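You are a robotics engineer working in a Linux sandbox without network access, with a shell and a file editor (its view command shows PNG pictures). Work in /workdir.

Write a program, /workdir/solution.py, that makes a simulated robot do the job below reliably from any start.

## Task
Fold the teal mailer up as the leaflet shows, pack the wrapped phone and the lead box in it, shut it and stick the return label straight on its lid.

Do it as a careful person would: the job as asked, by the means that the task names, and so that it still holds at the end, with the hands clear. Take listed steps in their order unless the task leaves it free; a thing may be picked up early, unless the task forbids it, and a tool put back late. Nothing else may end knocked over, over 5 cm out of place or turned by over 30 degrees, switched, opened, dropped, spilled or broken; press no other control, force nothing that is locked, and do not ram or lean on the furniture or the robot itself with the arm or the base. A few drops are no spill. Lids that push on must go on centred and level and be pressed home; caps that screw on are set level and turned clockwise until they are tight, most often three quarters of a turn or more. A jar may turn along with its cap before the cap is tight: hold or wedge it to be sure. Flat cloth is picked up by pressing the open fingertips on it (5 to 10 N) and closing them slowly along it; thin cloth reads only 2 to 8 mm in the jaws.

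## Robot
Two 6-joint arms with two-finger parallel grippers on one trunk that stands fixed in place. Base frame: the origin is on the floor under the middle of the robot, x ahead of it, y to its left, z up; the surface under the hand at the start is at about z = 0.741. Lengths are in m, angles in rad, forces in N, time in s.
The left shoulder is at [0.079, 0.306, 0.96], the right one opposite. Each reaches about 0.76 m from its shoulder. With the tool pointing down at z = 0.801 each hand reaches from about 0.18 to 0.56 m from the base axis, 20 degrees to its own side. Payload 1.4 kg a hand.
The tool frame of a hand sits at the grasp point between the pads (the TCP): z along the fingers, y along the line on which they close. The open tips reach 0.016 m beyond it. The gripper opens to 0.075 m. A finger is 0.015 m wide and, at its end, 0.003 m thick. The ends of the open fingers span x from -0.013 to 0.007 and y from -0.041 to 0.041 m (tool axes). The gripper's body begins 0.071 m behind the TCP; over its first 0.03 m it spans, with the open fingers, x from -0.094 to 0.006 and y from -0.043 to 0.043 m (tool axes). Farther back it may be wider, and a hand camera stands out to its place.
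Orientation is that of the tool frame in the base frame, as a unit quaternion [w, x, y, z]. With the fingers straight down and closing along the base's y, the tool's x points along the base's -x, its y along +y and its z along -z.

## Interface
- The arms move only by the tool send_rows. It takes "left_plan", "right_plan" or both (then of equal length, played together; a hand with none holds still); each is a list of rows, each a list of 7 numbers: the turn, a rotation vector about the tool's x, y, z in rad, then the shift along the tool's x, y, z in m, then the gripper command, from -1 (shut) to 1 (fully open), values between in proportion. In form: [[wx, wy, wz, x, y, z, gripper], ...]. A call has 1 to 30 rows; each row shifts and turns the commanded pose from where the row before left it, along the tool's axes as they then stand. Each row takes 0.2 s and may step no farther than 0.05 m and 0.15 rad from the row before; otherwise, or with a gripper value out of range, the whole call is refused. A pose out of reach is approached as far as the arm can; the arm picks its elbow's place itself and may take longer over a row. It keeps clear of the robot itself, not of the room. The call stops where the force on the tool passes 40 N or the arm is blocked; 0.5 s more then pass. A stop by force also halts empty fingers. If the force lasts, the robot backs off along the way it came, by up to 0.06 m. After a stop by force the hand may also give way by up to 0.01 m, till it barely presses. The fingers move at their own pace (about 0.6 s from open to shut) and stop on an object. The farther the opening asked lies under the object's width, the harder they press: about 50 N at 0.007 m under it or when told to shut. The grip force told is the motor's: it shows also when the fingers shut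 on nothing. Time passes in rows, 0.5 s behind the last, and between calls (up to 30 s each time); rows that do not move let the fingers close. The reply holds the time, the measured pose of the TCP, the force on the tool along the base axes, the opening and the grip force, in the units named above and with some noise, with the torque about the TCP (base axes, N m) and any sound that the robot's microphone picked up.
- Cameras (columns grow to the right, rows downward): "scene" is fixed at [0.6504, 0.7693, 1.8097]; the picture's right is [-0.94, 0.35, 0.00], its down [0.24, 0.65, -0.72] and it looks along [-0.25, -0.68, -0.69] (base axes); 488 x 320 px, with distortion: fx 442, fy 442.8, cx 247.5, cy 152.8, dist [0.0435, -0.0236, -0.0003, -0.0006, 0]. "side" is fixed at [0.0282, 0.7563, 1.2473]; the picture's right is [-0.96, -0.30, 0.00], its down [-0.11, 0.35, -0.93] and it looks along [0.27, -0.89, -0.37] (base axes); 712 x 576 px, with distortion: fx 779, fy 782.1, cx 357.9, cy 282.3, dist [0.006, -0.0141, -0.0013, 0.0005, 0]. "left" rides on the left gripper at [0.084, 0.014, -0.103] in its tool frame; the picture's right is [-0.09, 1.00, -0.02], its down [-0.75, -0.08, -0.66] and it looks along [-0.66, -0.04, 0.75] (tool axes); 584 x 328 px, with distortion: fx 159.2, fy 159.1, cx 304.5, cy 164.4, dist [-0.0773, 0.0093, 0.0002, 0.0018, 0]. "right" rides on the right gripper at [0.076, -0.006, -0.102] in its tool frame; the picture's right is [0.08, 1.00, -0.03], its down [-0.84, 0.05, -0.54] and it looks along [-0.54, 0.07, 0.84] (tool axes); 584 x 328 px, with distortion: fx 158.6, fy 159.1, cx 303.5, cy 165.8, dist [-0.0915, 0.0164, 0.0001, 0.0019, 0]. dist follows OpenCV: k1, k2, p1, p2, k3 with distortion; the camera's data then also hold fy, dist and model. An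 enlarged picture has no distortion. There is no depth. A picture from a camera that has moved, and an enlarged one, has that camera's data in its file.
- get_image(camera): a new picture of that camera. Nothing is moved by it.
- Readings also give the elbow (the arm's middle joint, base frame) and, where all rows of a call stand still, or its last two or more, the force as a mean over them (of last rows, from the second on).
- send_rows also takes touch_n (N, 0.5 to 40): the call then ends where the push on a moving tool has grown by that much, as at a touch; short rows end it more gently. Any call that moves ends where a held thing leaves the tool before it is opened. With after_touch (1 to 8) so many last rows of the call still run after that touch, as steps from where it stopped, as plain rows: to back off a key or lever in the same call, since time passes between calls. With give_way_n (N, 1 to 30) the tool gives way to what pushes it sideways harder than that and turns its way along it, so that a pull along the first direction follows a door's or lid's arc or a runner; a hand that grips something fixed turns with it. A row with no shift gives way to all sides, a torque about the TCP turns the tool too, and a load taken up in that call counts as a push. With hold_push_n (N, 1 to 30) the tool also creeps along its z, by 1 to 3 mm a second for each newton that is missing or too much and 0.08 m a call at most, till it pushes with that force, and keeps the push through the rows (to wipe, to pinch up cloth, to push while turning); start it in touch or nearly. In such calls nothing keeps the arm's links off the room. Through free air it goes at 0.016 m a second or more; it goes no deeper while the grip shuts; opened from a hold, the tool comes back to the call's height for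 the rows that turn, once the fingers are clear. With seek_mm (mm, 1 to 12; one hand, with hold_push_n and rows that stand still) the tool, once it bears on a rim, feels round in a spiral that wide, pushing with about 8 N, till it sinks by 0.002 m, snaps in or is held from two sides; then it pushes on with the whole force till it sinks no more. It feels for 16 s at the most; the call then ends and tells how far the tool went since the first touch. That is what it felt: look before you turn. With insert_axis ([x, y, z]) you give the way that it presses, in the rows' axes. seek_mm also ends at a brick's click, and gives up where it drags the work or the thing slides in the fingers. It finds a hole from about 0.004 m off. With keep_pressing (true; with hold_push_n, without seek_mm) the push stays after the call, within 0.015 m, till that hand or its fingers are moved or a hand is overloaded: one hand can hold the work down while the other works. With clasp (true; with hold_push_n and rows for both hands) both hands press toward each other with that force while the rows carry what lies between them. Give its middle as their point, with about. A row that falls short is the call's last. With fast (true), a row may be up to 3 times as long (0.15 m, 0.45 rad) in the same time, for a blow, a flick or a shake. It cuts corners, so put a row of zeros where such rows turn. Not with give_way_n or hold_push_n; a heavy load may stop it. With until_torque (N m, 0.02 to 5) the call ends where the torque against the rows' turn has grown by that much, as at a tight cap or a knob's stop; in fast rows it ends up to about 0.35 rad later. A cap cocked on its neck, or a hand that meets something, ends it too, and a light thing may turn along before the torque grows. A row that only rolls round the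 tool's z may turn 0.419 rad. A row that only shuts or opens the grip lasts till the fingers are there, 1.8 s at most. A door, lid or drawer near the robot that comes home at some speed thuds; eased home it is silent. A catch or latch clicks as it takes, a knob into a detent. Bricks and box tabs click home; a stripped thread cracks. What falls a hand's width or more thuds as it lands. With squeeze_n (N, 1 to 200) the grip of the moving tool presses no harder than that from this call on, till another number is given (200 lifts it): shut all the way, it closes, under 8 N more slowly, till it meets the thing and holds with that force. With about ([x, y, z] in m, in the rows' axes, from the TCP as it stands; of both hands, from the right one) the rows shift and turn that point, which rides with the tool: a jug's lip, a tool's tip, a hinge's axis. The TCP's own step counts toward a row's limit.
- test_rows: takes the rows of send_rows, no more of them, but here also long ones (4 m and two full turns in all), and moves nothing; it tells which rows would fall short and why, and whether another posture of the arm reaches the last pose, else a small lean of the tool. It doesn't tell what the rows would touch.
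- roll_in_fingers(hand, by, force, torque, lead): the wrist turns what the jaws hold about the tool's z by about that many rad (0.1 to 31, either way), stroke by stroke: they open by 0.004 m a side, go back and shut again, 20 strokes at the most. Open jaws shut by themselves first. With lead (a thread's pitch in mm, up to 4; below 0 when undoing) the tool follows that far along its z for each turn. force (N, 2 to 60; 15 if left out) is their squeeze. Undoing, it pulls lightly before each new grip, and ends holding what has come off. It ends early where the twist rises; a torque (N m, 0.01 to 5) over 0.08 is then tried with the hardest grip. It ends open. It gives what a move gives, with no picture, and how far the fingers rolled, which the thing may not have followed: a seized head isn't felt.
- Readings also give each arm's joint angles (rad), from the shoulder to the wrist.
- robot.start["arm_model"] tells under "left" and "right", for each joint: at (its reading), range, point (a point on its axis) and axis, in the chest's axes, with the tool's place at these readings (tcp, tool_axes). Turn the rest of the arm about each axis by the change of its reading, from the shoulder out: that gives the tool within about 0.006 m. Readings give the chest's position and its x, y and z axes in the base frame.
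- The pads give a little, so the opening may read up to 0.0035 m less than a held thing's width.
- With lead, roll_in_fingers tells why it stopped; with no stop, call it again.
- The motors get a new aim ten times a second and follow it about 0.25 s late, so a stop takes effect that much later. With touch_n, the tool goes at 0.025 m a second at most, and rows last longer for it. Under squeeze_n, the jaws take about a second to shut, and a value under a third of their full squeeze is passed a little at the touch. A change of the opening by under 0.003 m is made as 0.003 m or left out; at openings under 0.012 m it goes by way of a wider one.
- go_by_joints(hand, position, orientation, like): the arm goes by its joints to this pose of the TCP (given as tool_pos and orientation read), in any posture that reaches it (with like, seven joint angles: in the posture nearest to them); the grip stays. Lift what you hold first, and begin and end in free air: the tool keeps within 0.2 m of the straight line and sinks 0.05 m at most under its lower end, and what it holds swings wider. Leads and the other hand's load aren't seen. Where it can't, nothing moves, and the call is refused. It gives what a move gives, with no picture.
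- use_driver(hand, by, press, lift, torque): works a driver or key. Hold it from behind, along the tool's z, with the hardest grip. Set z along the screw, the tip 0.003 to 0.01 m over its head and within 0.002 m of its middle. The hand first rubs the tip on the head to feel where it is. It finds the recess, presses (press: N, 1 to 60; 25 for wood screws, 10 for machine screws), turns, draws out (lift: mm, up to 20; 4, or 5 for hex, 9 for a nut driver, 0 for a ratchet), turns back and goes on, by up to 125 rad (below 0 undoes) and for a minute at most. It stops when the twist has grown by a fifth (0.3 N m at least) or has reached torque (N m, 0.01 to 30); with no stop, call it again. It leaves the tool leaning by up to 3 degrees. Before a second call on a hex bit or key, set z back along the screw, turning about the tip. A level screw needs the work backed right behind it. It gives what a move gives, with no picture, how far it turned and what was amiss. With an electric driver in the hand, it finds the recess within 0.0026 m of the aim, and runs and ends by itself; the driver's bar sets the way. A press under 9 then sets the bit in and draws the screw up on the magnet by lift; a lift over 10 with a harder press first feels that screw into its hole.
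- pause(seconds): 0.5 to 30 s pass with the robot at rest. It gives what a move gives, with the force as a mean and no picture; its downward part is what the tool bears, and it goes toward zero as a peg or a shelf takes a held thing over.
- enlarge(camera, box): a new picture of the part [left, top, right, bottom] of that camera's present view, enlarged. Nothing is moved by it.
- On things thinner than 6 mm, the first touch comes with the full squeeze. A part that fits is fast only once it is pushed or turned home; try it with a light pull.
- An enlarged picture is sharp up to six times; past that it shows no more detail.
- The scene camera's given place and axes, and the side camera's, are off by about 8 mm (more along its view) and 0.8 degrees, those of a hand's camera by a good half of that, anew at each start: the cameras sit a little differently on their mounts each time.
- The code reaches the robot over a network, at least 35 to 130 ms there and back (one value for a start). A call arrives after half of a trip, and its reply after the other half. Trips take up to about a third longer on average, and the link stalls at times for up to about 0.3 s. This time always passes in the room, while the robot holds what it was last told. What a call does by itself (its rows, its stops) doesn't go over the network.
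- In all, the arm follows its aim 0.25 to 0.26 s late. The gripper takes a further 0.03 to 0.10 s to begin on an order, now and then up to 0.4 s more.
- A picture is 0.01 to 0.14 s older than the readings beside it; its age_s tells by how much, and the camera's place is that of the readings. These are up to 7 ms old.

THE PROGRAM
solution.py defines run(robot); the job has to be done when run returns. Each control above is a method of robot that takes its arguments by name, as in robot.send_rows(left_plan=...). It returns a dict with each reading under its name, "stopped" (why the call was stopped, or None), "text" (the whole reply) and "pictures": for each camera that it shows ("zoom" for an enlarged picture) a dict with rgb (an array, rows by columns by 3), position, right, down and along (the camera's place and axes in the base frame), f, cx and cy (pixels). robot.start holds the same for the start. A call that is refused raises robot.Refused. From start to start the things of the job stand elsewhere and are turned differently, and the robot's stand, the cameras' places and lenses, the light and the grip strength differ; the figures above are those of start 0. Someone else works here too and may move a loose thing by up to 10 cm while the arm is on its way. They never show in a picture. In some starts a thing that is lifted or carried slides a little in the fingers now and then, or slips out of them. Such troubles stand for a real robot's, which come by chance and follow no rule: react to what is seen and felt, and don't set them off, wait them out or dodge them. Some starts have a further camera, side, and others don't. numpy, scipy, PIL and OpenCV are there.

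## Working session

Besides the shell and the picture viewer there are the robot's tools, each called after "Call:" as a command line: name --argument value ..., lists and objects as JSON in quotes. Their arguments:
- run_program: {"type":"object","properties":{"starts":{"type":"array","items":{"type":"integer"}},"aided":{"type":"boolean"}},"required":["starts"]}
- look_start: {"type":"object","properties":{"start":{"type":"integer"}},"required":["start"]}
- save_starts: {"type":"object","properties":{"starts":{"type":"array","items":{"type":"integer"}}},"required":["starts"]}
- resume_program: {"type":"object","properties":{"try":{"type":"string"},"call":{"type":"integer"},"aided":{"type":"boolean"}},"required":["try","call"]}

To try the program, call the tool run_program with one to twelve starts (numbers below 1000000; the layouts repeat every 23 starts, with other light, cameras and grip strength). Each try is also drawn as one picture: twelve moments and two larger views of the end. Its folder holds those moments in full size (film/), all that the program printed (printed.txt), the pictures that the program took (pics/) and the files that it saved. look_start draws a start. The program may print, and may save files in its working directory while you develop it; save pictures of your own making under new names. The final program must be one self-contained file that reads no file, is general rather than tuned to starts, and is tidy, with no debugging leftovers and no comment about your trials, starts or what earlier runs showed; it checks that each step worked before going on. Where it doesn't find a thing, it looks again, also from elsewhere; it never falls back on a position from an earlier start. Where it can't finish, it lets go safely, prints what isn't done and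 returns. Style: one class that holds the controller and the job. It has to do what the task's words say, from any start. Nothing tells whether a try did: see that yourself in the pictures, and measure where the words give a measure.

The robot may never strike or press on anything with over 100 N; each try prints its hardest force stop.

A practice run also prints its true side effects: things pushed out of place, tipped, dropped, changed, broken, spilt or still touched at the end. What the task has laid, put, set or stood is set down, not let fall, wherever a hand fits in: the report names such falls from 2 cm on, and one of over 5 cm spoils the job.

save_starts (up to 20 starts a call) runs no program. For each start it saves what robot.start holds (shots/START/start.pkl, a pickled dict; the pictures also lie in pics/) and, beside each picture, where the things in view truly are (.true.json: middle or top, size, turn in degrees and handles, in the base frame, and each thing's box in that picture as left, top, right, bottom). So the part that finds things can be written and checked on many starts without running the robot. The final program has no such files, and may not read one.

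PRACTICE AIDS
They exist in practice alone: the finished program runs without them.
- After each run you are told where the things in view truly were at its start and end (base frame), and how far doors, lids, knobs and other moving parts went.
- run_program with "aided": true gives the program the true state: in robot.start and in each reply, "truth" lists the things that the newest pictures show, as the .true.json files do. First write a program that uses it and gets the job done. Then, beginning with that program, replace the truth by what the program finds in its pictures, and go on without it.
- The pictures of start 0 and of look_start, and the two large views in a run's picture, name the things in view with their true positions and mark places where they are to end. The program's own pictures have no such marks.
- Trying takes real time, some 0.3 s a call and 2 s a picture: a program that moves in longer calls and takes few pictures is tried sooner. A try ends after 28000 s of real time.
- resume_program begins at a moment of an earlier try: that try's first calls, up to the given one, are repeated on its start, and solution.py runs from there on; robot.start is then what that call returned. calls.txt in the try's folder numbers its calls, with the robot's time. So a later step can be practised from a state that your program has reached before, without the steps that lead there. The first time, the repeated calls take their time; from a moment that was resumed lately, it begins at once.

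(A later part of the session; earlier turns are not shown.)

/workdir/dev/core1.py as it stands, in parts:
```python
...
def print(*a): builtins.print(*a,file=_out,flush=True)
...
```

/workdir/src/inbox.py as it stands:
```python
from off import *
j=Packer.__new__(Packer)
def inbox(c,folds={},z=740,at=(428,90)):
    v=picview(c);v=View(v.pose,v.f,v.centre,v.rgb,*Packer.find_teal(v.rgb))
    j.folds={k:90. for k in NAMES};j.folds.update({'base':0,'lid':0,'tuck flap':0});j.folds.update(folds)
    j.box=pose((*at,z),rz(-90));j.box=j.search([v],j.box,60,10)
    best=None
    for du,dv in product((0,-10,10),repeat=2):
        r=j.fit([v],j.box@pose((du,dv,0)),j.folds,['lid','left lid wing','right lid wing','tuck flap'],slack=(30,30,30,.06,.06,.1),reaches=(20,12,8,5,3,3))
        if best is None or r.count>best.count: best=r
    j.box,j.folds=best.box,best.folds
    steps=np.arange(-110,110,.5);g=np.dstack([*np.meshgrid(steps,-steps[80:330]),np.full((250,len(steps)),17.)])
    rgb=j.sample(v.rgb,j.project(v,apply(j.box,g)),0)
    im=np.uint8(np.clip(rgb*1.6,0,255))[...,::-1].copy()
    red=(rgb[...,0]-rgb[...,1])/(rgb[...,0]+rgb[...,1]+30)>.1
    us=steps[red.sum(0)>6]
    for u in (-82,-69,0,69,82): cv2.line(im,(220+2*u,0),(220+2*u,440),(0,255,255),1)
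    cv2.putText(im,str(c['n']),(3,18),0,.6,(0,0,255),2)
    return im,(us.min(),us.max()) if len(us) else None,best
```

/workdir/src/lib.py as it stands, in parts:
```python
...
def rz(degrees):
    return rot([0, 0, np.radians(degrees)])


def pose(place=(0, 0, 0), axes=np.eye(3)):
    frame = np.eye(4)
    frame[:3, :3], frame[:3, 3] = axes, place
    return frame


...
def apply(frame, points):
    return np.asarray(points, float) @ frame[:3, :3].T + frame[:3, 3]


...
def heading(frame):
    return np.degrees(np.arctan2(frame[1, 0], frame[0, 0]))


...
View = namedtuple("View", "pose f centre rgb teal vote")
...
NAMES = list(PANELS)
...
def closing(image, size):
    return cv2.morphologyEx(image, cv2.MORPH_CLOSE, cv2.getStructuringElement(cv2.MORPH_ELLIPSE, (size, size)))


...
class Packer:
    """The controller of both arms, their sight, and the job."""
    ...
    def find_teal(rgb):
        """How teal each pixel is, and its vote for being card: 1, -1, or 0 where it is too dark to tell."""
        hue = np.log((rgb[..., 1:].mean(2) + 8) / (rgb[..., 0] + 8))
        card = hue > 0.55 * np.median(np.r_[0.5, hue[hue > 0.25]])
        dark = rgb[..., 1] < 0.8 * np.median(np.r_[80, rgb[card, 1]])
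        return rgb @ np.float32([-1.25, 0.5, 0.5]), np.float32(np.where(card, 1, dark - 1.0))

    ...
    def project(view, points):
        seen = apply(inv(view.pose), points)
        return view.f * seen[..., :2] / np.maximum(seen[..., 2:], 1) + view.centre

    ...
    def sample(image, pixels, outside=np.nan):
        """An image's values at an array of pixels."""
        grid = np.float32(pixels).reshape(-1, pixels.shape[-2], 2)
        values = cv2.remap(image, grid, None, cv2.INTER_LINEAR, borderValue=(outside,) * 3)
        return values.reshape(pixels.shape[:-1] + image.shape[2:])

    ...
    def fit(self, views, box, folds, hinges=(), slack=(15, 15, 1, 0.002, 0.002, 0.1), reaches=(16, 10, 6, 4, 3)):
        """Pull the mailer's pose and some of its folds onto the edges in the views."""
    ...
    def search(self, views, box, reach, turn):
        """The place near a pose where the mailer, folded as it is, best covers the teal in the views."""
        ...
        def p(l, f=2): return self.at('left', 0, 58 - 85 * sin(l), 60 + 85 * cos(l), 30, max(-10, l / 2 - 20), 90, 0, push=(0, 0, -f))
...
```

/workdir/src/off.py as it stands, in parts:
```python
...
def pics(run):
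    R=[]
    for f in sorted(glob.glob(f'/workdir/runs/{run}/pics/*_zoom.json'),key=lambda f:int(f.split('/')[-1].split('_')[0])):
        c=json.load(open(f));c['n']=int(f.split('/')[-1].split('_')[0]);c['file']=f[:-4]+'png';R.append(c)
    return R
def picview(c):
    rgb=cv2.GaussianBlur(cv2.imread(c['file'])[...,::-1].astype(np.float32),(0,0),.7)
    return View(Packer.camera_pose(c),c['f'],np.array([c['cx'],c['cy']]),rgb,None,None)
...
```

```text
truly, at the start (base frame, m): teal mailer middle [0.253, -0.022, 0.741], turned -91.0 degrees; wrapped phone middle [0.479, 0.209, 0.748], turned 27.0 degrees; teal mailer inside top [0.257, -0.022, 0.742], turned -91.0 degrees; lead box middle [0.288, 0.254, 0.75], turned 178.0 degrees; return label middle [0.376, -0.322, 0.815], turned -71.0 degrees; teal mailer right back ear middle [0.334, -0.136, 0.741], turned to 0.0 degrees (shut 90.0, open 0.0); teal mailer right outer wall middle [0.251, -0.142, 0.741], turned to -0.0 degrees (shut 90.0, open 0.0); teal mailer right wall top middle [0.25, -0.173, 0.741], turned to 0.0 degrees (shut 90.0, open 0.0); teal mailer left back ear middle [0.339, 0.09, 0.741], turned to 0.0 degrees (shut 90.0, open 0.0); teal mailer right inner wall middle [0.25, -0.204, 0.741], turned to 0.0 degrees (shut 90.0, open 0.0); teal mailer left inner wall middle [0.257, 0.16, 0.741], turned to 0.0 degrees (shut 90.0, open 0.0); teal mailer left wall top middle [0.256, 0.13, 0.741], turned to 0.0 degrees (shut 90.0, open 0.0); teal mailer back wall middle [0.338, -0.023, 0.741], turned to -0.0 degrees (shut 90.0, open 0.0); teal mailer right lid wing middle [0.422, -0.129, 0.741], turned to 0.0 degrees (shut 90.0, open 0.0); teal mailer left lid wing middle [0.426, 0.079, 0.741], turned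 to 0.0 degrees (shut 90.0, open 0.0); teal mailer left outer wall middle [0.255, 0.098, 0.741], turned to -0.0 degrees (shut 90.0, open 0.0)
truly, at the end (base frame, m): teal mailer middle [0.423, 0.098, 0.741], turned -92.0 degrees; wrapped phone middle [0.435, 0.1, 0.75], turned 88.0 degrees; teal mailer inside top [0.427, 0.097, 0.742], turned -92.0 degrees; lead box middle [0.425, 0.1, 0.769], turned 87.0 degrees; return label middle [0.422, 0.08, 0.798], turned -92.0 degrees; teal mailer right wall top middle [0.42, 0.009, 0.799], turned to 88.5 degrees (shut 90.0, open 0.0); teal mailer left wall top middle [0.427, 0.186, 0.799], turned to 88.4 degrees (shut 90.0, open 0.0); teal mailer right front ear middle [0.388, 0.01, 0.769], turned to 89.5 degrees (shut 90.0, open 0.0); teal mailer right outer wall middle [0.42, 0.007, 0.77], turned to 89.6 degrees (shut 90.0, open 0.0); teal mailer left outer wall middle [0.427, 0.189, 0.77], turned to 89.6 degrees (shut 90.0, open 0.0); teal mailer right lid wing middle [0.419, 0.015, 0.775], turned to 89.1 degrees (shut 90.0, open 0.0); teal mailer right inner wall middle [0.42, 0.011, 0.771], turned to 91.5 degrees (shut 90.0, open 0.0); teal mailer left lid wing middle [0.427, 0.18, 0.775], turned to 90.3 degrees (shut 90.0, open 0.0); teal mailer left inner wall middle [0.427, 0.184, 0.771], turned to 91.6 degrees (shut 90.0, open 0.0); teal mailer right back ear middle [0.451, 0.008, 0.768], turned to 89.5 degrees (shut 90.0, open 0.0); teal mailer left back ear middle [0.458, 0.185, 0.768], turned to 89.5 degrees (shut 90.0, open 0.0)
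truly, parts that move: teal mailer right back ear turns from 90 (shut) to 0 (open) degrees: 0 at the start, -8.3 to 149.9 on the way, 89.5 at the end; teal mailer right outer wall turns from 90 (shut) to 0 (open) degrees: -0 at the start, -0 to 90.4 on the way, 89.6 at the end; teal mailer right wall top turns from 90 (shut) to 0 (open) degrees: 0 at the start, 0 to 103 on the way, 88.5 at the end; teal mailer left back ear turns from 90 (shut) to 0 (open) degrees: 0 at the start, -18.6 to 149.4 on the way, 89.5 at the end; teal mailer right inner wall turns from 90 (shut) to 0 (open) degrees: 0 at the start, 0 to 107 on the way, 91.5 at the end; teal mailer left inner wall turns from 90 (shut) to 0 (open) degrees: 0 at the start, 0 to 107.1 on the way, 91.6 at the end; teal mailer left wall top turns from 90 (shut) to 0 (open) degrees: 0 at the start, 0 to 99.1 on the way, 88.4 at the end; teal mailer back wall turns from 90 (shut) to 0 (open) degrees: -0 at the start, -0 to 150.7 on the way, 90.7 at the end
The mailer is folded, packed, shut and labelled.

start 320: the program ran to its end; ended at 1297 s after 757 calls; force stops 0; side effects: none; picture: runs/137_start320/film.png
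truly, at the start (base frame, m): teal mailer middle [0.448, -0.014, 0.731], turned -89.0 degrees; wrapped phone middle [0.748, 0.244, 0.739], turned 77.0 degrees; teal mailer inside top [0.452, -0.014, 0.732], turned -89.0 degrees; lead box middle [0.568, 0.214, 0.74], turned 52.0 degrees; return label middle [0.58, -0.275, 0.805], turned -62.0 degrees; teal mailer right front ear middle [0.367, -0.128, 0.731], turned to -0.0 degrees (shut 90.0, open 0.0); teal mailer right outer wall middle [0.45, -0.134, 0.731], turned to -0.0 degrees (shut 90.0, open 0.0); teal mailer right wall top middle [0.451, -0.165, 0.731], turned to 0.0 degrees (shut 90.0, open 0.0); teal mailer right inner wall middle [0.451, -0.196, 0.731], turned to 0.0 degrees (shut 90.0, open 0.0); teal mailer front wall middle [0.364, -0.015, 0.731], turned to 0.0 degrees (shut 90.0, open 0.0); teal mailer right back ear middle [0.533, -0.126, 0.731], turned to 0.0 degrees (shut 90.0, open 0.0); teal mailer back wall middle [0.533, -0.013, 0.731], turned to -0.0 degrees (shut 90.0, open 0.0); label feeder middle [0.613, -0.258, 0.768], turned -62.0 degrees; teal mailer left front ear middle [0.363, 0.098, 0.731], turned to -0.0 degrees (shut 90.0, open 0.0); teal mailer right lid wing middle [0.62, -0.116, 0.731], turned to 0.0 degrees (shut 90.0, open 0.0); teal mailer left outer wall middle [0.446, 0.106, 0.731], turned to -0.0 degrees (shut 90.0, open 0.0)
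truly, at the end (base frame, m): teal mailer middle [0.423, 0.106, 0.731], turned -93.0 degrees; wrapped phone middle [0.43, 0.102, 0.74], turned 86.0 degrees; teal mailer inside top [0.427, 0.106, 0.732], turned -93.0 degrees; lead box middle [0.429, 0.101, 0.759], turned 84.0 degrees; return label middle [0.42, 0.088, 0.788], turned -92.0 degrees; teal mailer left wall top middle [0.428, 0.195, 0.789], turned to 89.5 degrees (shut 90.0, open 0.0); teal mailer right wall top middle [0.418, 0.017, 0.789], turned to 87.6 degrees (shut 90.0, open 0.0); teal mailer left front ear middle [0.396, 0.196, 0.759], turned to 89.5 degrees (shut 90.0, open 0.0); teal mailer right front ear middle [0.386, 0.019, 0.759], turned to 89.5 degrees (shut 90.0, open 0.0); teal mailer left outer wall middle [0.428, 0.197, 0.76], turned to 89.6 degrees (shut 90.0, open 0.0); teal mailer left lid wing middle [0.427, 0.189, 0.765], turned to 88.8 degrees (shut 90.0, open 0.0); teal mailer right outer wall middle [0.418, 0.015, 0.76], turned to 89.6 degrees (shut 90.0, open 0.0); teal mailer left inner wall middle [0.428, 0.192, 0.761], turned to 90.4 degrees (shut 90.0, open 0.0); teal mailer right lid wing middle [0.418, 0.025, 0.765], turned to 92.7 degrees (shut 90.0, open 0.0); teal mailer right inner wall middle [0.418, 0.02, 0.761], turned to 92.3 degrees (shut 90.0, open 0.0); teal mailer left back ear middle [0.459, 0.193, 0.758], turned to 89.5 degrees (shut 90.0, open 0.0)
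truly, parts that move: teal mailer right front ear turns from 90 (shut) to 0 (open) degrees: -0 at the start, -22.9 to 147.2 on the way, 89.5 at the end; teal mailer right outer wall turns from 90 (shut) to 0 (open) degrees: -0 at the start, -0 to 90.4 on the way, 89.6 at the end; teal mailer right wall top turns from 90 (shut) to 0 (open) degrees: 0 at the start, 0 to 104 on the way, 87.6 at the end; teal mailer right inner wall turns from 90 (shut) to 0 (open) degrees: 0 at the start, 0 to 105.7 on the way, 92.3 at the end; teal mailer front wall turns from 90 (shut) to 0 (open) degrees: 0 at the start, 0 to 147.5 on the way, 89.4 at the end; teal mailer right back ear turns from 90 (shut) to 0 (open) degrees: 0 at the start, -9.2 to 150.9 on the way, 89.5 at the end; teal mailer back wall turns from 90 (shut) to 0 (open) degrees: -0 at the start, -0 to 150.9 on the way, 90.7 at the end; teal mailer left front ear turns from 90 (shut) to 0 (open) degrees: -0 at the start, -22.9 to 156 on the way, 89.5 at the end
The mailer is folded, packed, shut and labelled.

start 321: the program ran to its end; ended at 1255 s after 759 calls; force stops 0; side effects: none; picture: runs/137_start321/film.png
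truly, at the start (base frame, m): teal mailer middle [0.314, -0.139, 0.733], turned -79.0 degrees; wrapped phone middle [0.531, 0.098, 0.741], turned -61.0 degrees; teal mailer inside top [0.318, -0.138, 0.734], turned -79.0 degrees; lead box middle [0.305, 0.135, 0.742], turned -44.0 degrees; return label middle [0.489, -0.388, 0.807], turned -98.0 degrees; teal mailer left wall top middle [0.284, 0.01, 0.733], turned to 0.0 degrees (shut 90.0, open 0.0); teal mailer left inner wall middle [0.278, 0.04, 0.733], turned to 0.0 degrees (shut 90.0, open 0.0); teal mailer right wall top middle [0.344, -0.287, 0.733], turned to 0.0 degrees (shut 90.0, open 0.0); teal mailer right inner wall middle [0.35, -0.317, 0.733], turned to 0.0 degrees (shut 90.0, open 0.0); teal mailer right outer wall middle [0.338, -0.256, 0.733], turned to -0.0 degrees (shut 90.0, open 0.0); teal mailer left outer wall middle [0.291, -0.021, 0.733], turned to -0.0 degrees (shut 90.0, open 0.0); teal mailer right back ear middle [0.418, -0.233, 0.733], turned to 0.0 degrees (shut 90.0, open 0.0); teal mailer left front ear middle [0.21, -0.044, 0.733], turned to -0.0 degrees (shut 90.0, open 0.0); teal mailer left back ear middle [0.374, -0.011, 0.733], turned to 0.0 degrees (shut 90.0, open 0.0); teal mailer right front ear middle [0.255, -0.266, 0.733], turned to -0.0 degrees (shut 90.0, open 0.0); teal mailer right lid wing middle [0.502, -0.207, 0.733], turned to 0.0 degrees (shut 90.0, open 0.0)
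truly, at the end (base frame, m): teal mailer middle [0.437, 0.068, 0.733], turned -91.0 degrees; wrapped phone middle [0.44, 0.067, 0.742], turned -94.0 degrees; teal mailer inside top [0.441, 0.068, 0.734], turned -91.0 degrees; lead box middle [0.439, 0.069, 0.761], turned -92.0 degrees; return label middle [0.437, 0.049, 0.79], turned -90.0 degrees; teal mailer left wall top middle [0.438, 0.156, 0.791], turned to 89.0 degrees (shut 90.0, open 0.0); teal mailer right wall top middle [0.436, -0.021, 0.791], turned to 88.0 degrees (shut 90.0, open 0.0); teal mailer left front ear middle [0.407, 0.157, 0.761], turned to 89.5 degrees (shut 90.0, open 0.0); teal mailer right front ear middle [0.404, -0.02, 0.761], turned to 89.5 degrees (shut 90.0, open 0.0); teal mailer left outer wall middle [0.438, 0.159, 0.762], turned to 89.6 degrees (shut 90.0, open 0.0); teal mailer left lid wing middle [0.438, 0.151, 0.767], turned to 88.4 degrees (shut 90.0, open 0.0); teal mailer right outer wall middle [0.436, -0.023, 0.762], turned to 89.6 degrees (shut 90.0, open 0.0); teal mailer left inner wall middle [0.438, 0.154, 0.763], turned to 90.9 degrees (shut 90.0, open 0.0); teal mailer right lid wing middle [0.435, -0.014, 0.767], turned to 91.7 degrees (shut 90.0, open 0.0); teal mailer right inner wall middle [0.436, -0.018, 0.763], turned to 91.9 degrees (shut 90.0, open 0.0); teal mailer left back ear middle [0.469, 0.156, 0.76], turned to 89.5 degrees (shut 90.0, open 0.0)
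truly, parts that move: teal mailer left wall top turns from 90 (shut) to 0 (open) degrees: 0 at the start, 0 to 103.5 on the way, 89 at the end; teal mailer left inner wall turns from 90 (shut) to 0 (open) degrees: 0 at the start, 0 to 102.7 on the way, 90.9 at the end; teal mailer right wall top turns from 90 (shut) to 0 (open) degrees: 0 at the start, 0 to 102.6 on the way, 88 at the end; teal mailer right inner wall turns from 90 (shut) to 0 (open) degrees: 0 at the start, 0 to 106.3 on the way, 91.9 at the end; teal mailer right outer wall turns from 90 (shut) to 0 (open) degrees: -0 at the start, -0 to 90.4 on the way, 89.6 at the end; teal mailer left outer wall turns from 90 (shut) to 0 (open) degrees: -0 at the start, -0 to 90.4 on the way, 89.6 at the end; teal mailer right back ear turns from 90 (shut) to 0 (open) degrees: 0 at the start, -7.4 to 154.6 on the way, 89.5 at the end; teal mailer left front ear turns from 90 (shut) to 0 (open) degrees: -0 at the start, -13.4 to 156.7 on the way, 89.5 at the end
The mailer is folded, packed, shut and labelled.

start 322: the program ran to its end; ended at 1312 s after 801 calls; force stops 0; side effects: none; picture: runs/137_start322/film.png
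truly, at the start (base frame, m): teal mailer middle [0.268, -0.105, 0.742], turned -62.0 degrees; wrapped phone middle [0.499, 0.028, 0.751], turned -93.0 degrees; teal mailer inside top [0.271, -0.104, 0.743], turned -62.0 degrees; lead box middle [0.38, 0.076, 0.752], turned -162.0 degrees; return label middle [0.363, -0.404, 0.816], turned -117.0 degrees; teal mailer right outer wall middle [0.323, -0.212, 0.742], turned to -0.0 degrees (shut 90.0, open 0.0); teal mailer right wall top middle [0.338, -0.239, 0.742], turned to -0.0 degrees (shut 90.0, open 0.0); teal mailer right inner wall middle [0.352, -0.267, 0.742], turned to -0.0 degrees (shut 90.0, open 0.0); teal mailer right front ear middle [0.246, -0.244, 0.742], turned to -0.0 degrees (shut 90.0, open 0.0); teal mailer right back ear middle [0.394, -0.167, 0.742], turned to -0.0 degrees (shut 90.0, open 0.0); teal mailer front wall middle [0.193, -0.145, 0.742], turned to -0.0 degrees (shut 90.0, open 0.0); teal mailer back wall middle [0.343, -0.066, 0.742], turned to -0.0 degrees (shut 90.0, open 0.0); label feeder middle [0.396, -0.421, 0.778], turned -117.0 degrees; teal mailer right lid wing middle [0.467, -0.118, 0.742], turned to 0.0 degrees (shut 90.0, open 0.0); teal mailer lid middle [0.417, -0.027, 0.742], turned to -0.0 degrees (shut 90.0, open 0.0); teal mailer left outer wall middle [0.212, 0.001, 0.742], turned to 0.0 degrees (shut 90.0, open 0.0)
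truly, at the end (base frame, m): teal mailer middle [0.441, 0.07, 0.742], turned -91.0 degrees; wrapped phone middle [0.452, 0.075, 0.751], turned -90.0 degrees; teal mailer inside top [0.445, 0.07, 0.743], turned -91.0 degrees; lead box middle [0.444, 0.074, 0.769], turned -91.0 degrees; return label middle [0.442, 0.046, 0.799], turned -90.0 degrees; teal mailer right wall top middle [0.44, -0.019, 0.8], turned to 88.6 degrees (shut 90.0, open 0.0); teal mailer left wall top middle [0.442, 0.159, 0.8], turned to 88.9 degrees (shut 90.0, open 0.0); teal mailer left front ear middle [0.411, 0.159, 0.77], turned to 89.5 degrees (shut 90.0, open 0.0); teal mailer right front ear middle [0.408, -0.018, 0.77], turned to 89.5 degrees (shut 90.0, open 0.0); teal mailer left outer wall middle [0.442, 0.161, 0.771], turned to 89.6 degrees (shut 90.0, open 0.0); teal mailer right outer wall middle [0.44, -0.021, 0.771], turned to 89.6 degrees (shut 90.0, open 0.0); teal mailer left lid wing middle [0.442, 0.152, 0.776], turned to 92.4 degrees (shut 90.0, open 0.0); teal mailer left inner wall middle [0.442, 0.156, 0.772], turned to 91.1 degrees (shut 90.0, open 0.0); teal mailer right lid wing middle [0.44, -0.011, 0.776], turned to 92.6 degrees (shut 90.0, open 0.0); teal mailer right inner wall middle [0.44, -0.016, 0.772], turned to 91.4 degrees (shut 90.0, open 0.0); teal mailer right back ear middle [0.471, -0.019, 0.769], turned to 89.5 degrees (shut 90.0, open 0.0)
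truly, parts that move: teal mailer right outer wall turns from 90 (shut) to 0 (open) degrees: -0 at the start, -0 to 90.4 on the way, 89.6 at the end; teal mailer right wall top turns from 90 (shut) to 0 (open) degrees: -0 at the start, -0 to 101.9 on the way, 88.6 at the end; teal mailer right inner wall turns from 90 (shut) to 0 (open) degrees: -0 at the start, -0 to 106.2 on the way, 91.4 at the end; teal mailer right front ear turns from 90 (shut) to 0 (open) degrees: -0 at the start, -21.2 to 151.4 on the way, 89.5 at the end; teal mailer right back ear turns from 90 (shut) to 0 (open) degrees: -0 at the start, -7.1 to 150.6 on the way, 89.5 at the end; teal mailer front wall turns from 90 (shut) to 0 (open) degrees: -0 at the start, -0 to 147 on the way, 89.4 at the end; teal mailer back wall turns from 90 (shut) to 0 (open) degrees: -0 at the start, -0.1 to 147.5 on the way, 90.7 at the end; teal mailer right lid wing turns from 90 (shut) to 0 (open) degrees: 0 at the start, -4.1 to 162.5 on the way, 92.6 at the end
The mailer is folded, packed, shut and labelled.
```

```bash
cd /workdir; cp -r src keep/src137; dev/T <<'E'
from inbox import *
run='137_start317'
calls=[l.split() for l in open(f'/workdir/runs/{run}/calls.txt') if 'enlarge' in l]
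P=pics(run)
print(run,' '.join('%s/%.0f:%d'%(c[0],float(c[1]),p['n']) for c,p in zip(calls,P) if float(c[1])>740))
E
```

```text
137_start317 462/755:512 463/755:513 465/759:515 469/763:519 481/782:531 482/782:532 484/787:535 488/790:539 495/798:546 502/807:553 508/815:559 512/821:563 513/821:564 515/826:566 518/828:570 526/838:578 530/844:582 536/852:588 540/858:592 541/858:593 543/863:595 546/866:598 561/904:614 562/904:615 564/909:617 567/913:620 582/949:636 583/949:637 585/954:639 589/958:643 601/980:656 602/980:657 606/988:661 615/1009:670 616/1009:671 626/1022:681 640/1059:696 641/1059:697 646/1069:702 660/1106:717 661/1106:718 665/1116:722 679/1152:737 680/1152:738 690/1168:748 704/1204:762 705/1204:763 713/1218:772 727/1254:786 728/1254:787
```

```bash
cd /workdir; dev/T <<'E'
from inbox import *
P={p['n']:p for p in pics('137_start317')};T=[]
for n in (563,564,592,593,614,615,636,637,656,657,670,671):
    im,r,b=inbox(P[n],{'right lid wing':0 if n<630 else 90,'left lid wing':0 if n<600 else 90,'tuck flap':55*(n>665)},735);T.append(im);print(n,r,b.box[:2,3],round(heading(b.box)),round(b.folds['left lid wing']),round(b.folds['right lid wing']))
cv2.imwrite('/workdir/view/a.png',np.vstack([np.hstack(T[k:k+4]) for k in range(0,12,4)]))
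E
```

```text
563 (np.float64(-54.0), np.float64(72.5)) [468.3  64.1] -85 -1 -2
564 (np.float64(-70.0), np.float64(56.0)) [423.9  56.1] -87 -3 0
592 (np.float64(-54.0), np.float64(74.0)) [470.3  64.3] -85 2 -2
593 (np.float64(-69.0), np.float64(56.5)) [425.5  55.9] -87 -3 0
614 (np.float64(-54.0), np.float64(74.5)) [476.4  61.6] -86 90 -2
615 (np.float64(-69.5), np.float64(56.5)) [433.3  53.6] -88 90 3
636 (np.float64(-52.5), np.float64(74.5)) [484.7  65.9] -84 90 89
637 (np.float64(-69.0), np.float64(58.0)) [437.7  58.3] -86 90 90
656 (np.float64(-54.0), np.float64(83.5)) [470.3  74.7] -83 90 89
657 (np.float64(-58.0), np.float64(51.0)) [424.7  65.7] -86 90 89
670 (np.float64(-54.5), np.float64(84.5)) [466.1  75.6] -84 90 90
671 (np.float64(-59.5), np.float64(50.5)) [420.7  67.9] -86 90 89
```

View /workdir/view/a.png

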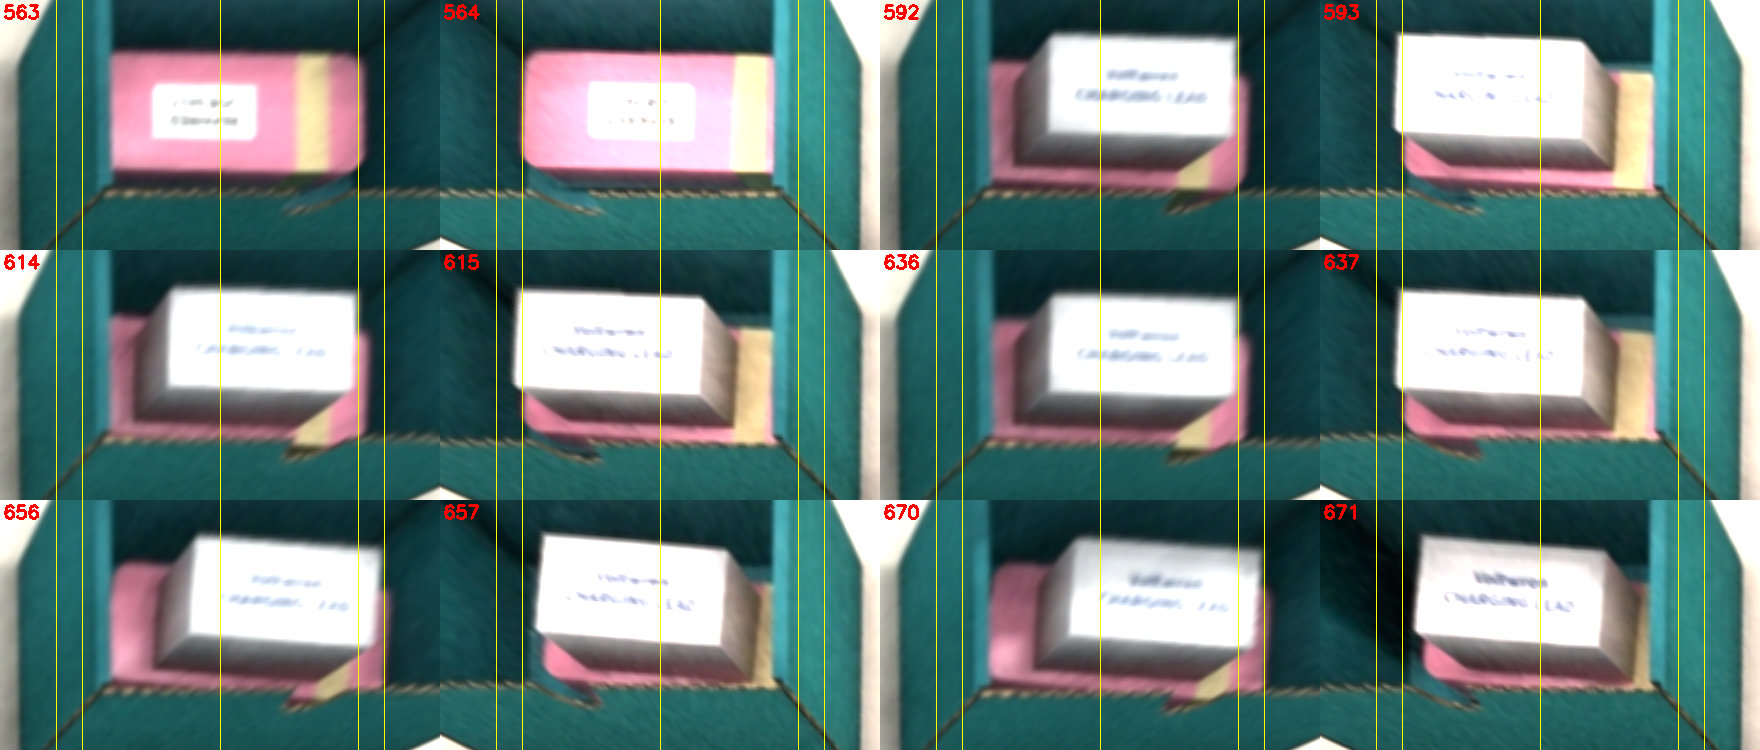

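```bash
cd /workdir; nproc; cat > src/drift.py <<'E'
from off import *
import sys,multiprocessing as mp
cv2.setNumThreads(1)
def state(c,box=None):
    j=Packer.__new__(Packer)
    v=picview(c);v=View(v.pose,v.f,v.centre,v.rgb,*Packer.find_teal(v.rgb));best=None
    for lw,rw,t in ((0,0,0),(90,0,0),(90,90,0),(90,90,55)):
        j.folds={k:90. for k in NAMES};j.folds.update({'base':0,'lid':0,'tuck flap':t,'left lid wing':lw,'right lid wing':rw})
        j.box=j.search([v],pose((440,80,740),rz(-90)),60,10) if box is None else box
        for du,dv in product((0,-12,12),repeat=2):
            r=j.fit([v],j.box@pose((du,dv,0)),j.folds,['lid','left lid wing','right lid wing','tuck flap'],slack=(30,30,30,.06,.06,.1),reaches=(20,12,8,5,3))
            if best is None or r.count*r.share>best.count*best.share: best=r
            if box is not None and r.share>.6: break
    steps=np.arange(-80,80,.5);g=np.dstack([*np.meshgrid(steps,steps[80:280]),np.full((200,len(steps)),37.5)])
    rgb=j.sample(v.rgb,j.project(v,apply(best.box,g)),0);l=closing(rgb.min(2),21)
    m=np.uint8(l>.75*np.percentile(l,90));cs=cv2.findContours(m,cv2.RETR_EXTERNAL,1)[0]
    (x,y),s,a=cv2.minAreaRect(max(cs,key=cv2.contourArea))
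    return best,np.array([x/2-80,y/2-40]),np.sort(s)/2
def one(run):
    calls=[l.split() for l in open(f'/workdir/runs/{run}/calls.txt') if 'enlarge' in l];P=pics(run);N=[int(c[0]) for c in calls]
    pairs=[k for k in range(len(N)-1) if N[k+1]==N[k]+1 and N[k]-1 not in N and N[k]+2 not in N and float(calls[k][1])>700]
    out=[];box=None;last=None
    for k in pairs:
        b,c,s=state(P[k+1],box)
        if b.share>.5: box=b.box
        if b.share>.5 and abs(s[1]-85)<9 and abs(s[0]-45)<7:
            tag=''.join(x for x,n in zip('LRT',('left lid wing','right lid wing','tuck flap')) if b.folds[n]>30)
            if last is None: out.append('(%.0f,%.0f)'%tuple(c))
            else:
                d=(inv(last[0])@b.box)[:2,3];out.append('%s/%.0fs box%+.0f%+.0f in%+.0f%+.0f'%(tag,float(calls[k][1])-last[2],*d,*(c-last[1])))
            last=(b.box,c,float(calls[k][1]))
    return run[-3:]+' '+' | '.join(out)
if __name__=='__main__':
    runs=[d.split('/')[-1] for a in sys.argv[1:] for d in sorted(glob.glob(f'/workdir/runs/{a}_start*'))]
    with mp.Pool(4) as p:
        for r in p.imap(one,runs): print(r,flush=True)
E
cd src; time OMP_NUM_THREADS=1 OPENBLAS_NUM_THREADS=1 python3 drift.py 134 137
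```

```text
2
300 (-2,7) | L/54s box+3+1 in+0-0 | LR/53s box-5+6 in+0-4 | LR/28s box-6-21 in+3-2 | LRT/30s box-0-2 in+0-2
301 (-2,4) | L/52s box+3+5 in-0-1 | L/52s box-16-2 in+14-1 | LR/48s box-8+2 in+2-0 | LR/52s box-1+2 in-0-1 | LR/29s box+10-15 in-2+6 | LRT/30s box-1-7 in+1-1
302 (-6,5) | L/45s box+3+3 in+0-1 | LR/50s box-3-2 in+1-0 | LR/32s box-14-19 in-1-1 | LRT/30s box-1-2 in+0-1
303 (1,4) | L/48s box+1+2 in+0-0 | LR/55s box-4+1 in+0-1 | LR/28s box-3-13 in+0+1 | LRT/30s box+0+4 in-2-1
304 
305 (-5,7) | L/51s box+3+1 in-0-1 | LR/50s box-4+0 in+0-1 | LR/27s box-6-17 in+1-1 | LRT/30s box-2-6 in+0-2
306 (-1,5) | L/47s box+3+2 in-0+0 | LR/50s box-7-5 in+1+4 | LR/47s box-5+7 in+2-2 | LR/31s box+1-2 in+1-2
307 (-3,6) | L/51s box+6+3 in-1+0 | LR/47s box-10+2 in+8-4 | LR/28s box-7-11 in+2-1 | LRT/30s box-1-2 in+0-2
308 (-1,5) | L/46s box+5+3 in-1-0 | LR/47s box-4-1 in+2-1 | LR/48s box-2-0 in+1+1 | LRT/30s box+0-1 in-1-0
309 (-3,6) | L/51s box+4+0 in-1+0 | LR/52s box-4+0 in+1-1 | LR/32s box-9-14 in+1-1 | LRT/30s box-1-3 in-0-2
310 (-8,4) | L/48s box+6+2 in-2-0 | LR/51s box-5-6 in+1+2 | LRT/32s box-1-3 in-0-1
311 (0,6) | L/45s box+6+7 in-1-2 | LR/50s box-3+1 in-0-2 | LR/32s box-13-13 in+1-3 | LRT/29s box+1-2 in-1-1
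304 (-1,0) | L/46s box+4+3 in-0+0 | LR/48s box-4-4 in+0+2 | LR/32s box+2-6 in+0+1 | LRT/30s box-2-2 in-2-1
312 (-3,3) | L/52s box+2+4 in-1-2 | LR/47s box-3-3 in+0+0 | LR/28s box-14-9 in-0+1 | LRT/31s box+1-3 in-0-1
313 (2,6) | L/52s box+5+1 in-1+2 | LR/48s box-2-2 in+0+1 | LRT/31s box-1-3 in+1-2
314 (-4,5) | L/52s box+5+7 in-2-3 | LR/49s box-8-2 in+0+2 | LR/46s box-7+1 in+0+2 | LR/46s box-4+3 in-1+1 | LR/51s box-7+3 in+0+1 | LR/48s box-1-1 in+0+1 | LR/30s box+13-19 in-2+5
315 (-4,5) | L/52s box+1+2 in+0-1 | LR/52s box-4-1 in+1-0 | LR/30s box-6-12 in+3-2 | LRT/30s box+1-3 in-1-0
316 (2,9) | L/48s box+5+3 in+0+0 | LR/45s box-3-2 in+0-0 | LR/27s box-18-17 in+2-1 | LRT/30s box-0-3 in-0-3
317 
318 (-2,6) | L/45s box+2+7 in-0-3 | LR/50s box-5-2 in+0-0 | LRT/30s box-2-3 in+0-1
319 (-3,1) | L/50s box+3+3 in+0+1 | LR/51s box-3-2 in+0+1 | LRT/30s box-1-4 in+0-1
320 (-2,7) | L/46s box+3+4 in+0-0 | LR/53s box-4-2 in+0-0 | LR/48s box-3-1 in+1+0 | LR/33s box-17-6 in+4-1 | LRT/31s box-1-2 in+1-1
321 (-2,4) | L/52s box+3+7 in-1-3 | LR/52s box-3-2 in+0+0 | LR/30s box-10-9 in+2+2 | LRT/30s box+1-3 in-1-1
322 (-0,1) | L/47s box+5+4 in-1+0 | L/49s box+2-1 in-0+1 | LR/48s box-3-1 in+0-1 | LR/33s box-12-6 in+0-0 | LRT/30s box+1+3 in-2-1
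real	0m58.293s
user	1m47.567s
sys	0m5.316s
```

```bash
cd /workdir/src; cat build.py; cat x_exp.py | head -40; ./build.py calibrate:shut
```

```text
#!/usr/bin/env python3
# build.py stage1,stage2 [resume: runprefix(es) checkpointname] ; env KEEP=1 saves all views
import sys,glob,os,pickle,zlib,base64
os.chdir('/workdir/src')
src=''.join(open(f).read() for f in sorted(glob.glob('[a-z]_*.py')))
res=''
ALL='calibrate,make_room,fold_back_wall,fold_front_wall,fold_all_ears,fold_sides,pack,fold_flaps,shut,stick_label,inspect'.split(',')
if ':' in sys.argv[1]:
    a,b=sys.argv[1].split(':');sys.argv[1]=','.join(ALL[ALL.index(a) if a else 0:ALL.index(b)+1 if b else None])
if len(sys.argv)>2:
    cks=[]
    for p in sys.argv[2].split(','):
        for f in sorted(glob.glob(f'/workdir/runs/{p}*/ck_{sys.argv[3]}.pkl')):
            cks.append(pickle.load(open(f,'rb')));print(f.split('/')[3],'call',cks[-1]['n'])
    res=base64.b64encode(zlib.compress(pickle.dumps(cks))).decode()
open('/workdir/solution.py','w').write(src+open('dev.py').read()+f"STAGES={sys.argv[1].split(',')!r}\nTRIAL=dict({os.environ.get('TRIAL','')})\nKEEP={os.environ.get('KEEP','')!r}\nRESUME={res!r}\n")
open('/workdir/src/lib.py','w').write(src)
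compile(open('/workdir/solution.py').read(),'solution.py','exec')

    def lerr(self,top,tag=''):
        t=self.robot.truth['return label'];T=pose(1e3*np.array(t['centre'])+self.G,rz(t['yaw']));self.note(tag,'label err',vec((inv(T)@top)[:3,3],1),'%.1f'%wrap(heading(top)-t['yaw']),'' if 'return label' in self.robot.fresh else '?')

    def lab(self,tag,cam='side'):
        self.shot(cam,55,apply(self.box,(20,-10,65)),False);self.shot('scene',save=False);t=self.robot.truth['return label'];m=self.robot.truth['lid']
        self.note(tag,'label',vec(apply(inv(self.box),1e3*np.array(t['centre'])+self.G)),'%.0f'%(t['yaw']-heading(self.box)),'tilt',t['tilt'],t['foot_top_z'],'lid',vec(apply(inv(self.box),1e3*np.array(m['centre'])+self.G)),m['now'])

    def grips(self):
        L=[(566,-201,-99),(481,-386,-92),(534,-435,-103),(376,-322,-71),(577,-269,-122),(339,-300,-90)]
        goal=self.box@pose((20,0,57))
        for x,y,yaw in L:
            top=pose((x,y,self.box[2,3]+74),rz(yaw))
            above=[pose(top[:3,3]+(-40,0,90),rz(-90)@rx(back)@DOWN) for back in (10,0,20,30)]
            self.fly("right",Aim(min(above,key=lambda spot:round(self.shortfall("right",spot))),OPEN),160)
            for grip in product((-30,-15,0,15,30,45),(90,-90)):
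                p,q=self.flattest(top,grip),max(20,self.flattest(goal,grip))
                if max(p,q)>45: continue
                A=self.flight(self.arms['right'].goal,self.on_label(top,grip,p,-60,0,26),150)+[self.on_label(top,grip,p)]
                B=self.flight(A[-1].pose,self.on_label(goal,grip,q),155)
                r=[]
                for aims in (A,A+B):
                    self.answer='-';self.passable('right',aims);r.append(self.answer.replace('\n',' ')[:170])
                self.note(x,y,yaw,grip,p,q,r[0],'|',r[1] if r[1]!=r[0] else '')

    def botch(self):
        def p(l, f=2): return self.at('left', 0, 58 - 85 * sin(l), 60 + 85 * cos(l), 30, max(-10, l / 2 - 20), 90, 0, push=(0, 0, -f))
        def pinch(lid, tuck, gap=0, radius=25, push=(0, 0, -3)): return self.on_tuck(15, lid, tuck, radius, lid + tuck, gap, 0, push)
        t = self.folds['tuck flap']
        self.fly('left', pinch(2, t, 30, 75, (0, 0, 0)), 220); self.move('left', pinch(2, t, 30, 25, (0, 0, 0)), pinch(2, t, 13, 25, (0, 0, 0))); self.squeeze('left', 20)
        self.move('left', pinch(2, t), pinch(20, 45), pinch(48, 35), speed=30); self.move('left', pinch(28, 45), speed=30); self.release('left', 30); self.move('left', pinch(28, 45, 30, 70, (0, 0, 0)))
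        self.fly('left', p(15, 0), 220); self.move('left', *map(p, (30, 45, 60, 75, 90)), p(90, 5), speed=30); self.move('left', p(70, 0), p(40, 0)); self.fly('left', self.at('left', 150, -60, 170), 170)
        self.ready(*HANDS); self.folds.update({"lid": 55, "tuck flap": 45}); self.look("lid", "tuck flap")

    def probe(self):
        for h in HANDS:
            self.look();self.note([self.ang(g+p) for g in HANDS for p in (' outer wall',' wall top',' inner wall')])
            self.folds.update({h+' wall top':80,h+' inner wall':100});self.fold_side(h)
        self.look();self.note([self.ang(g+p) for g in HANDS for p in (' outer wall',' wall top',' inner wall')])
```

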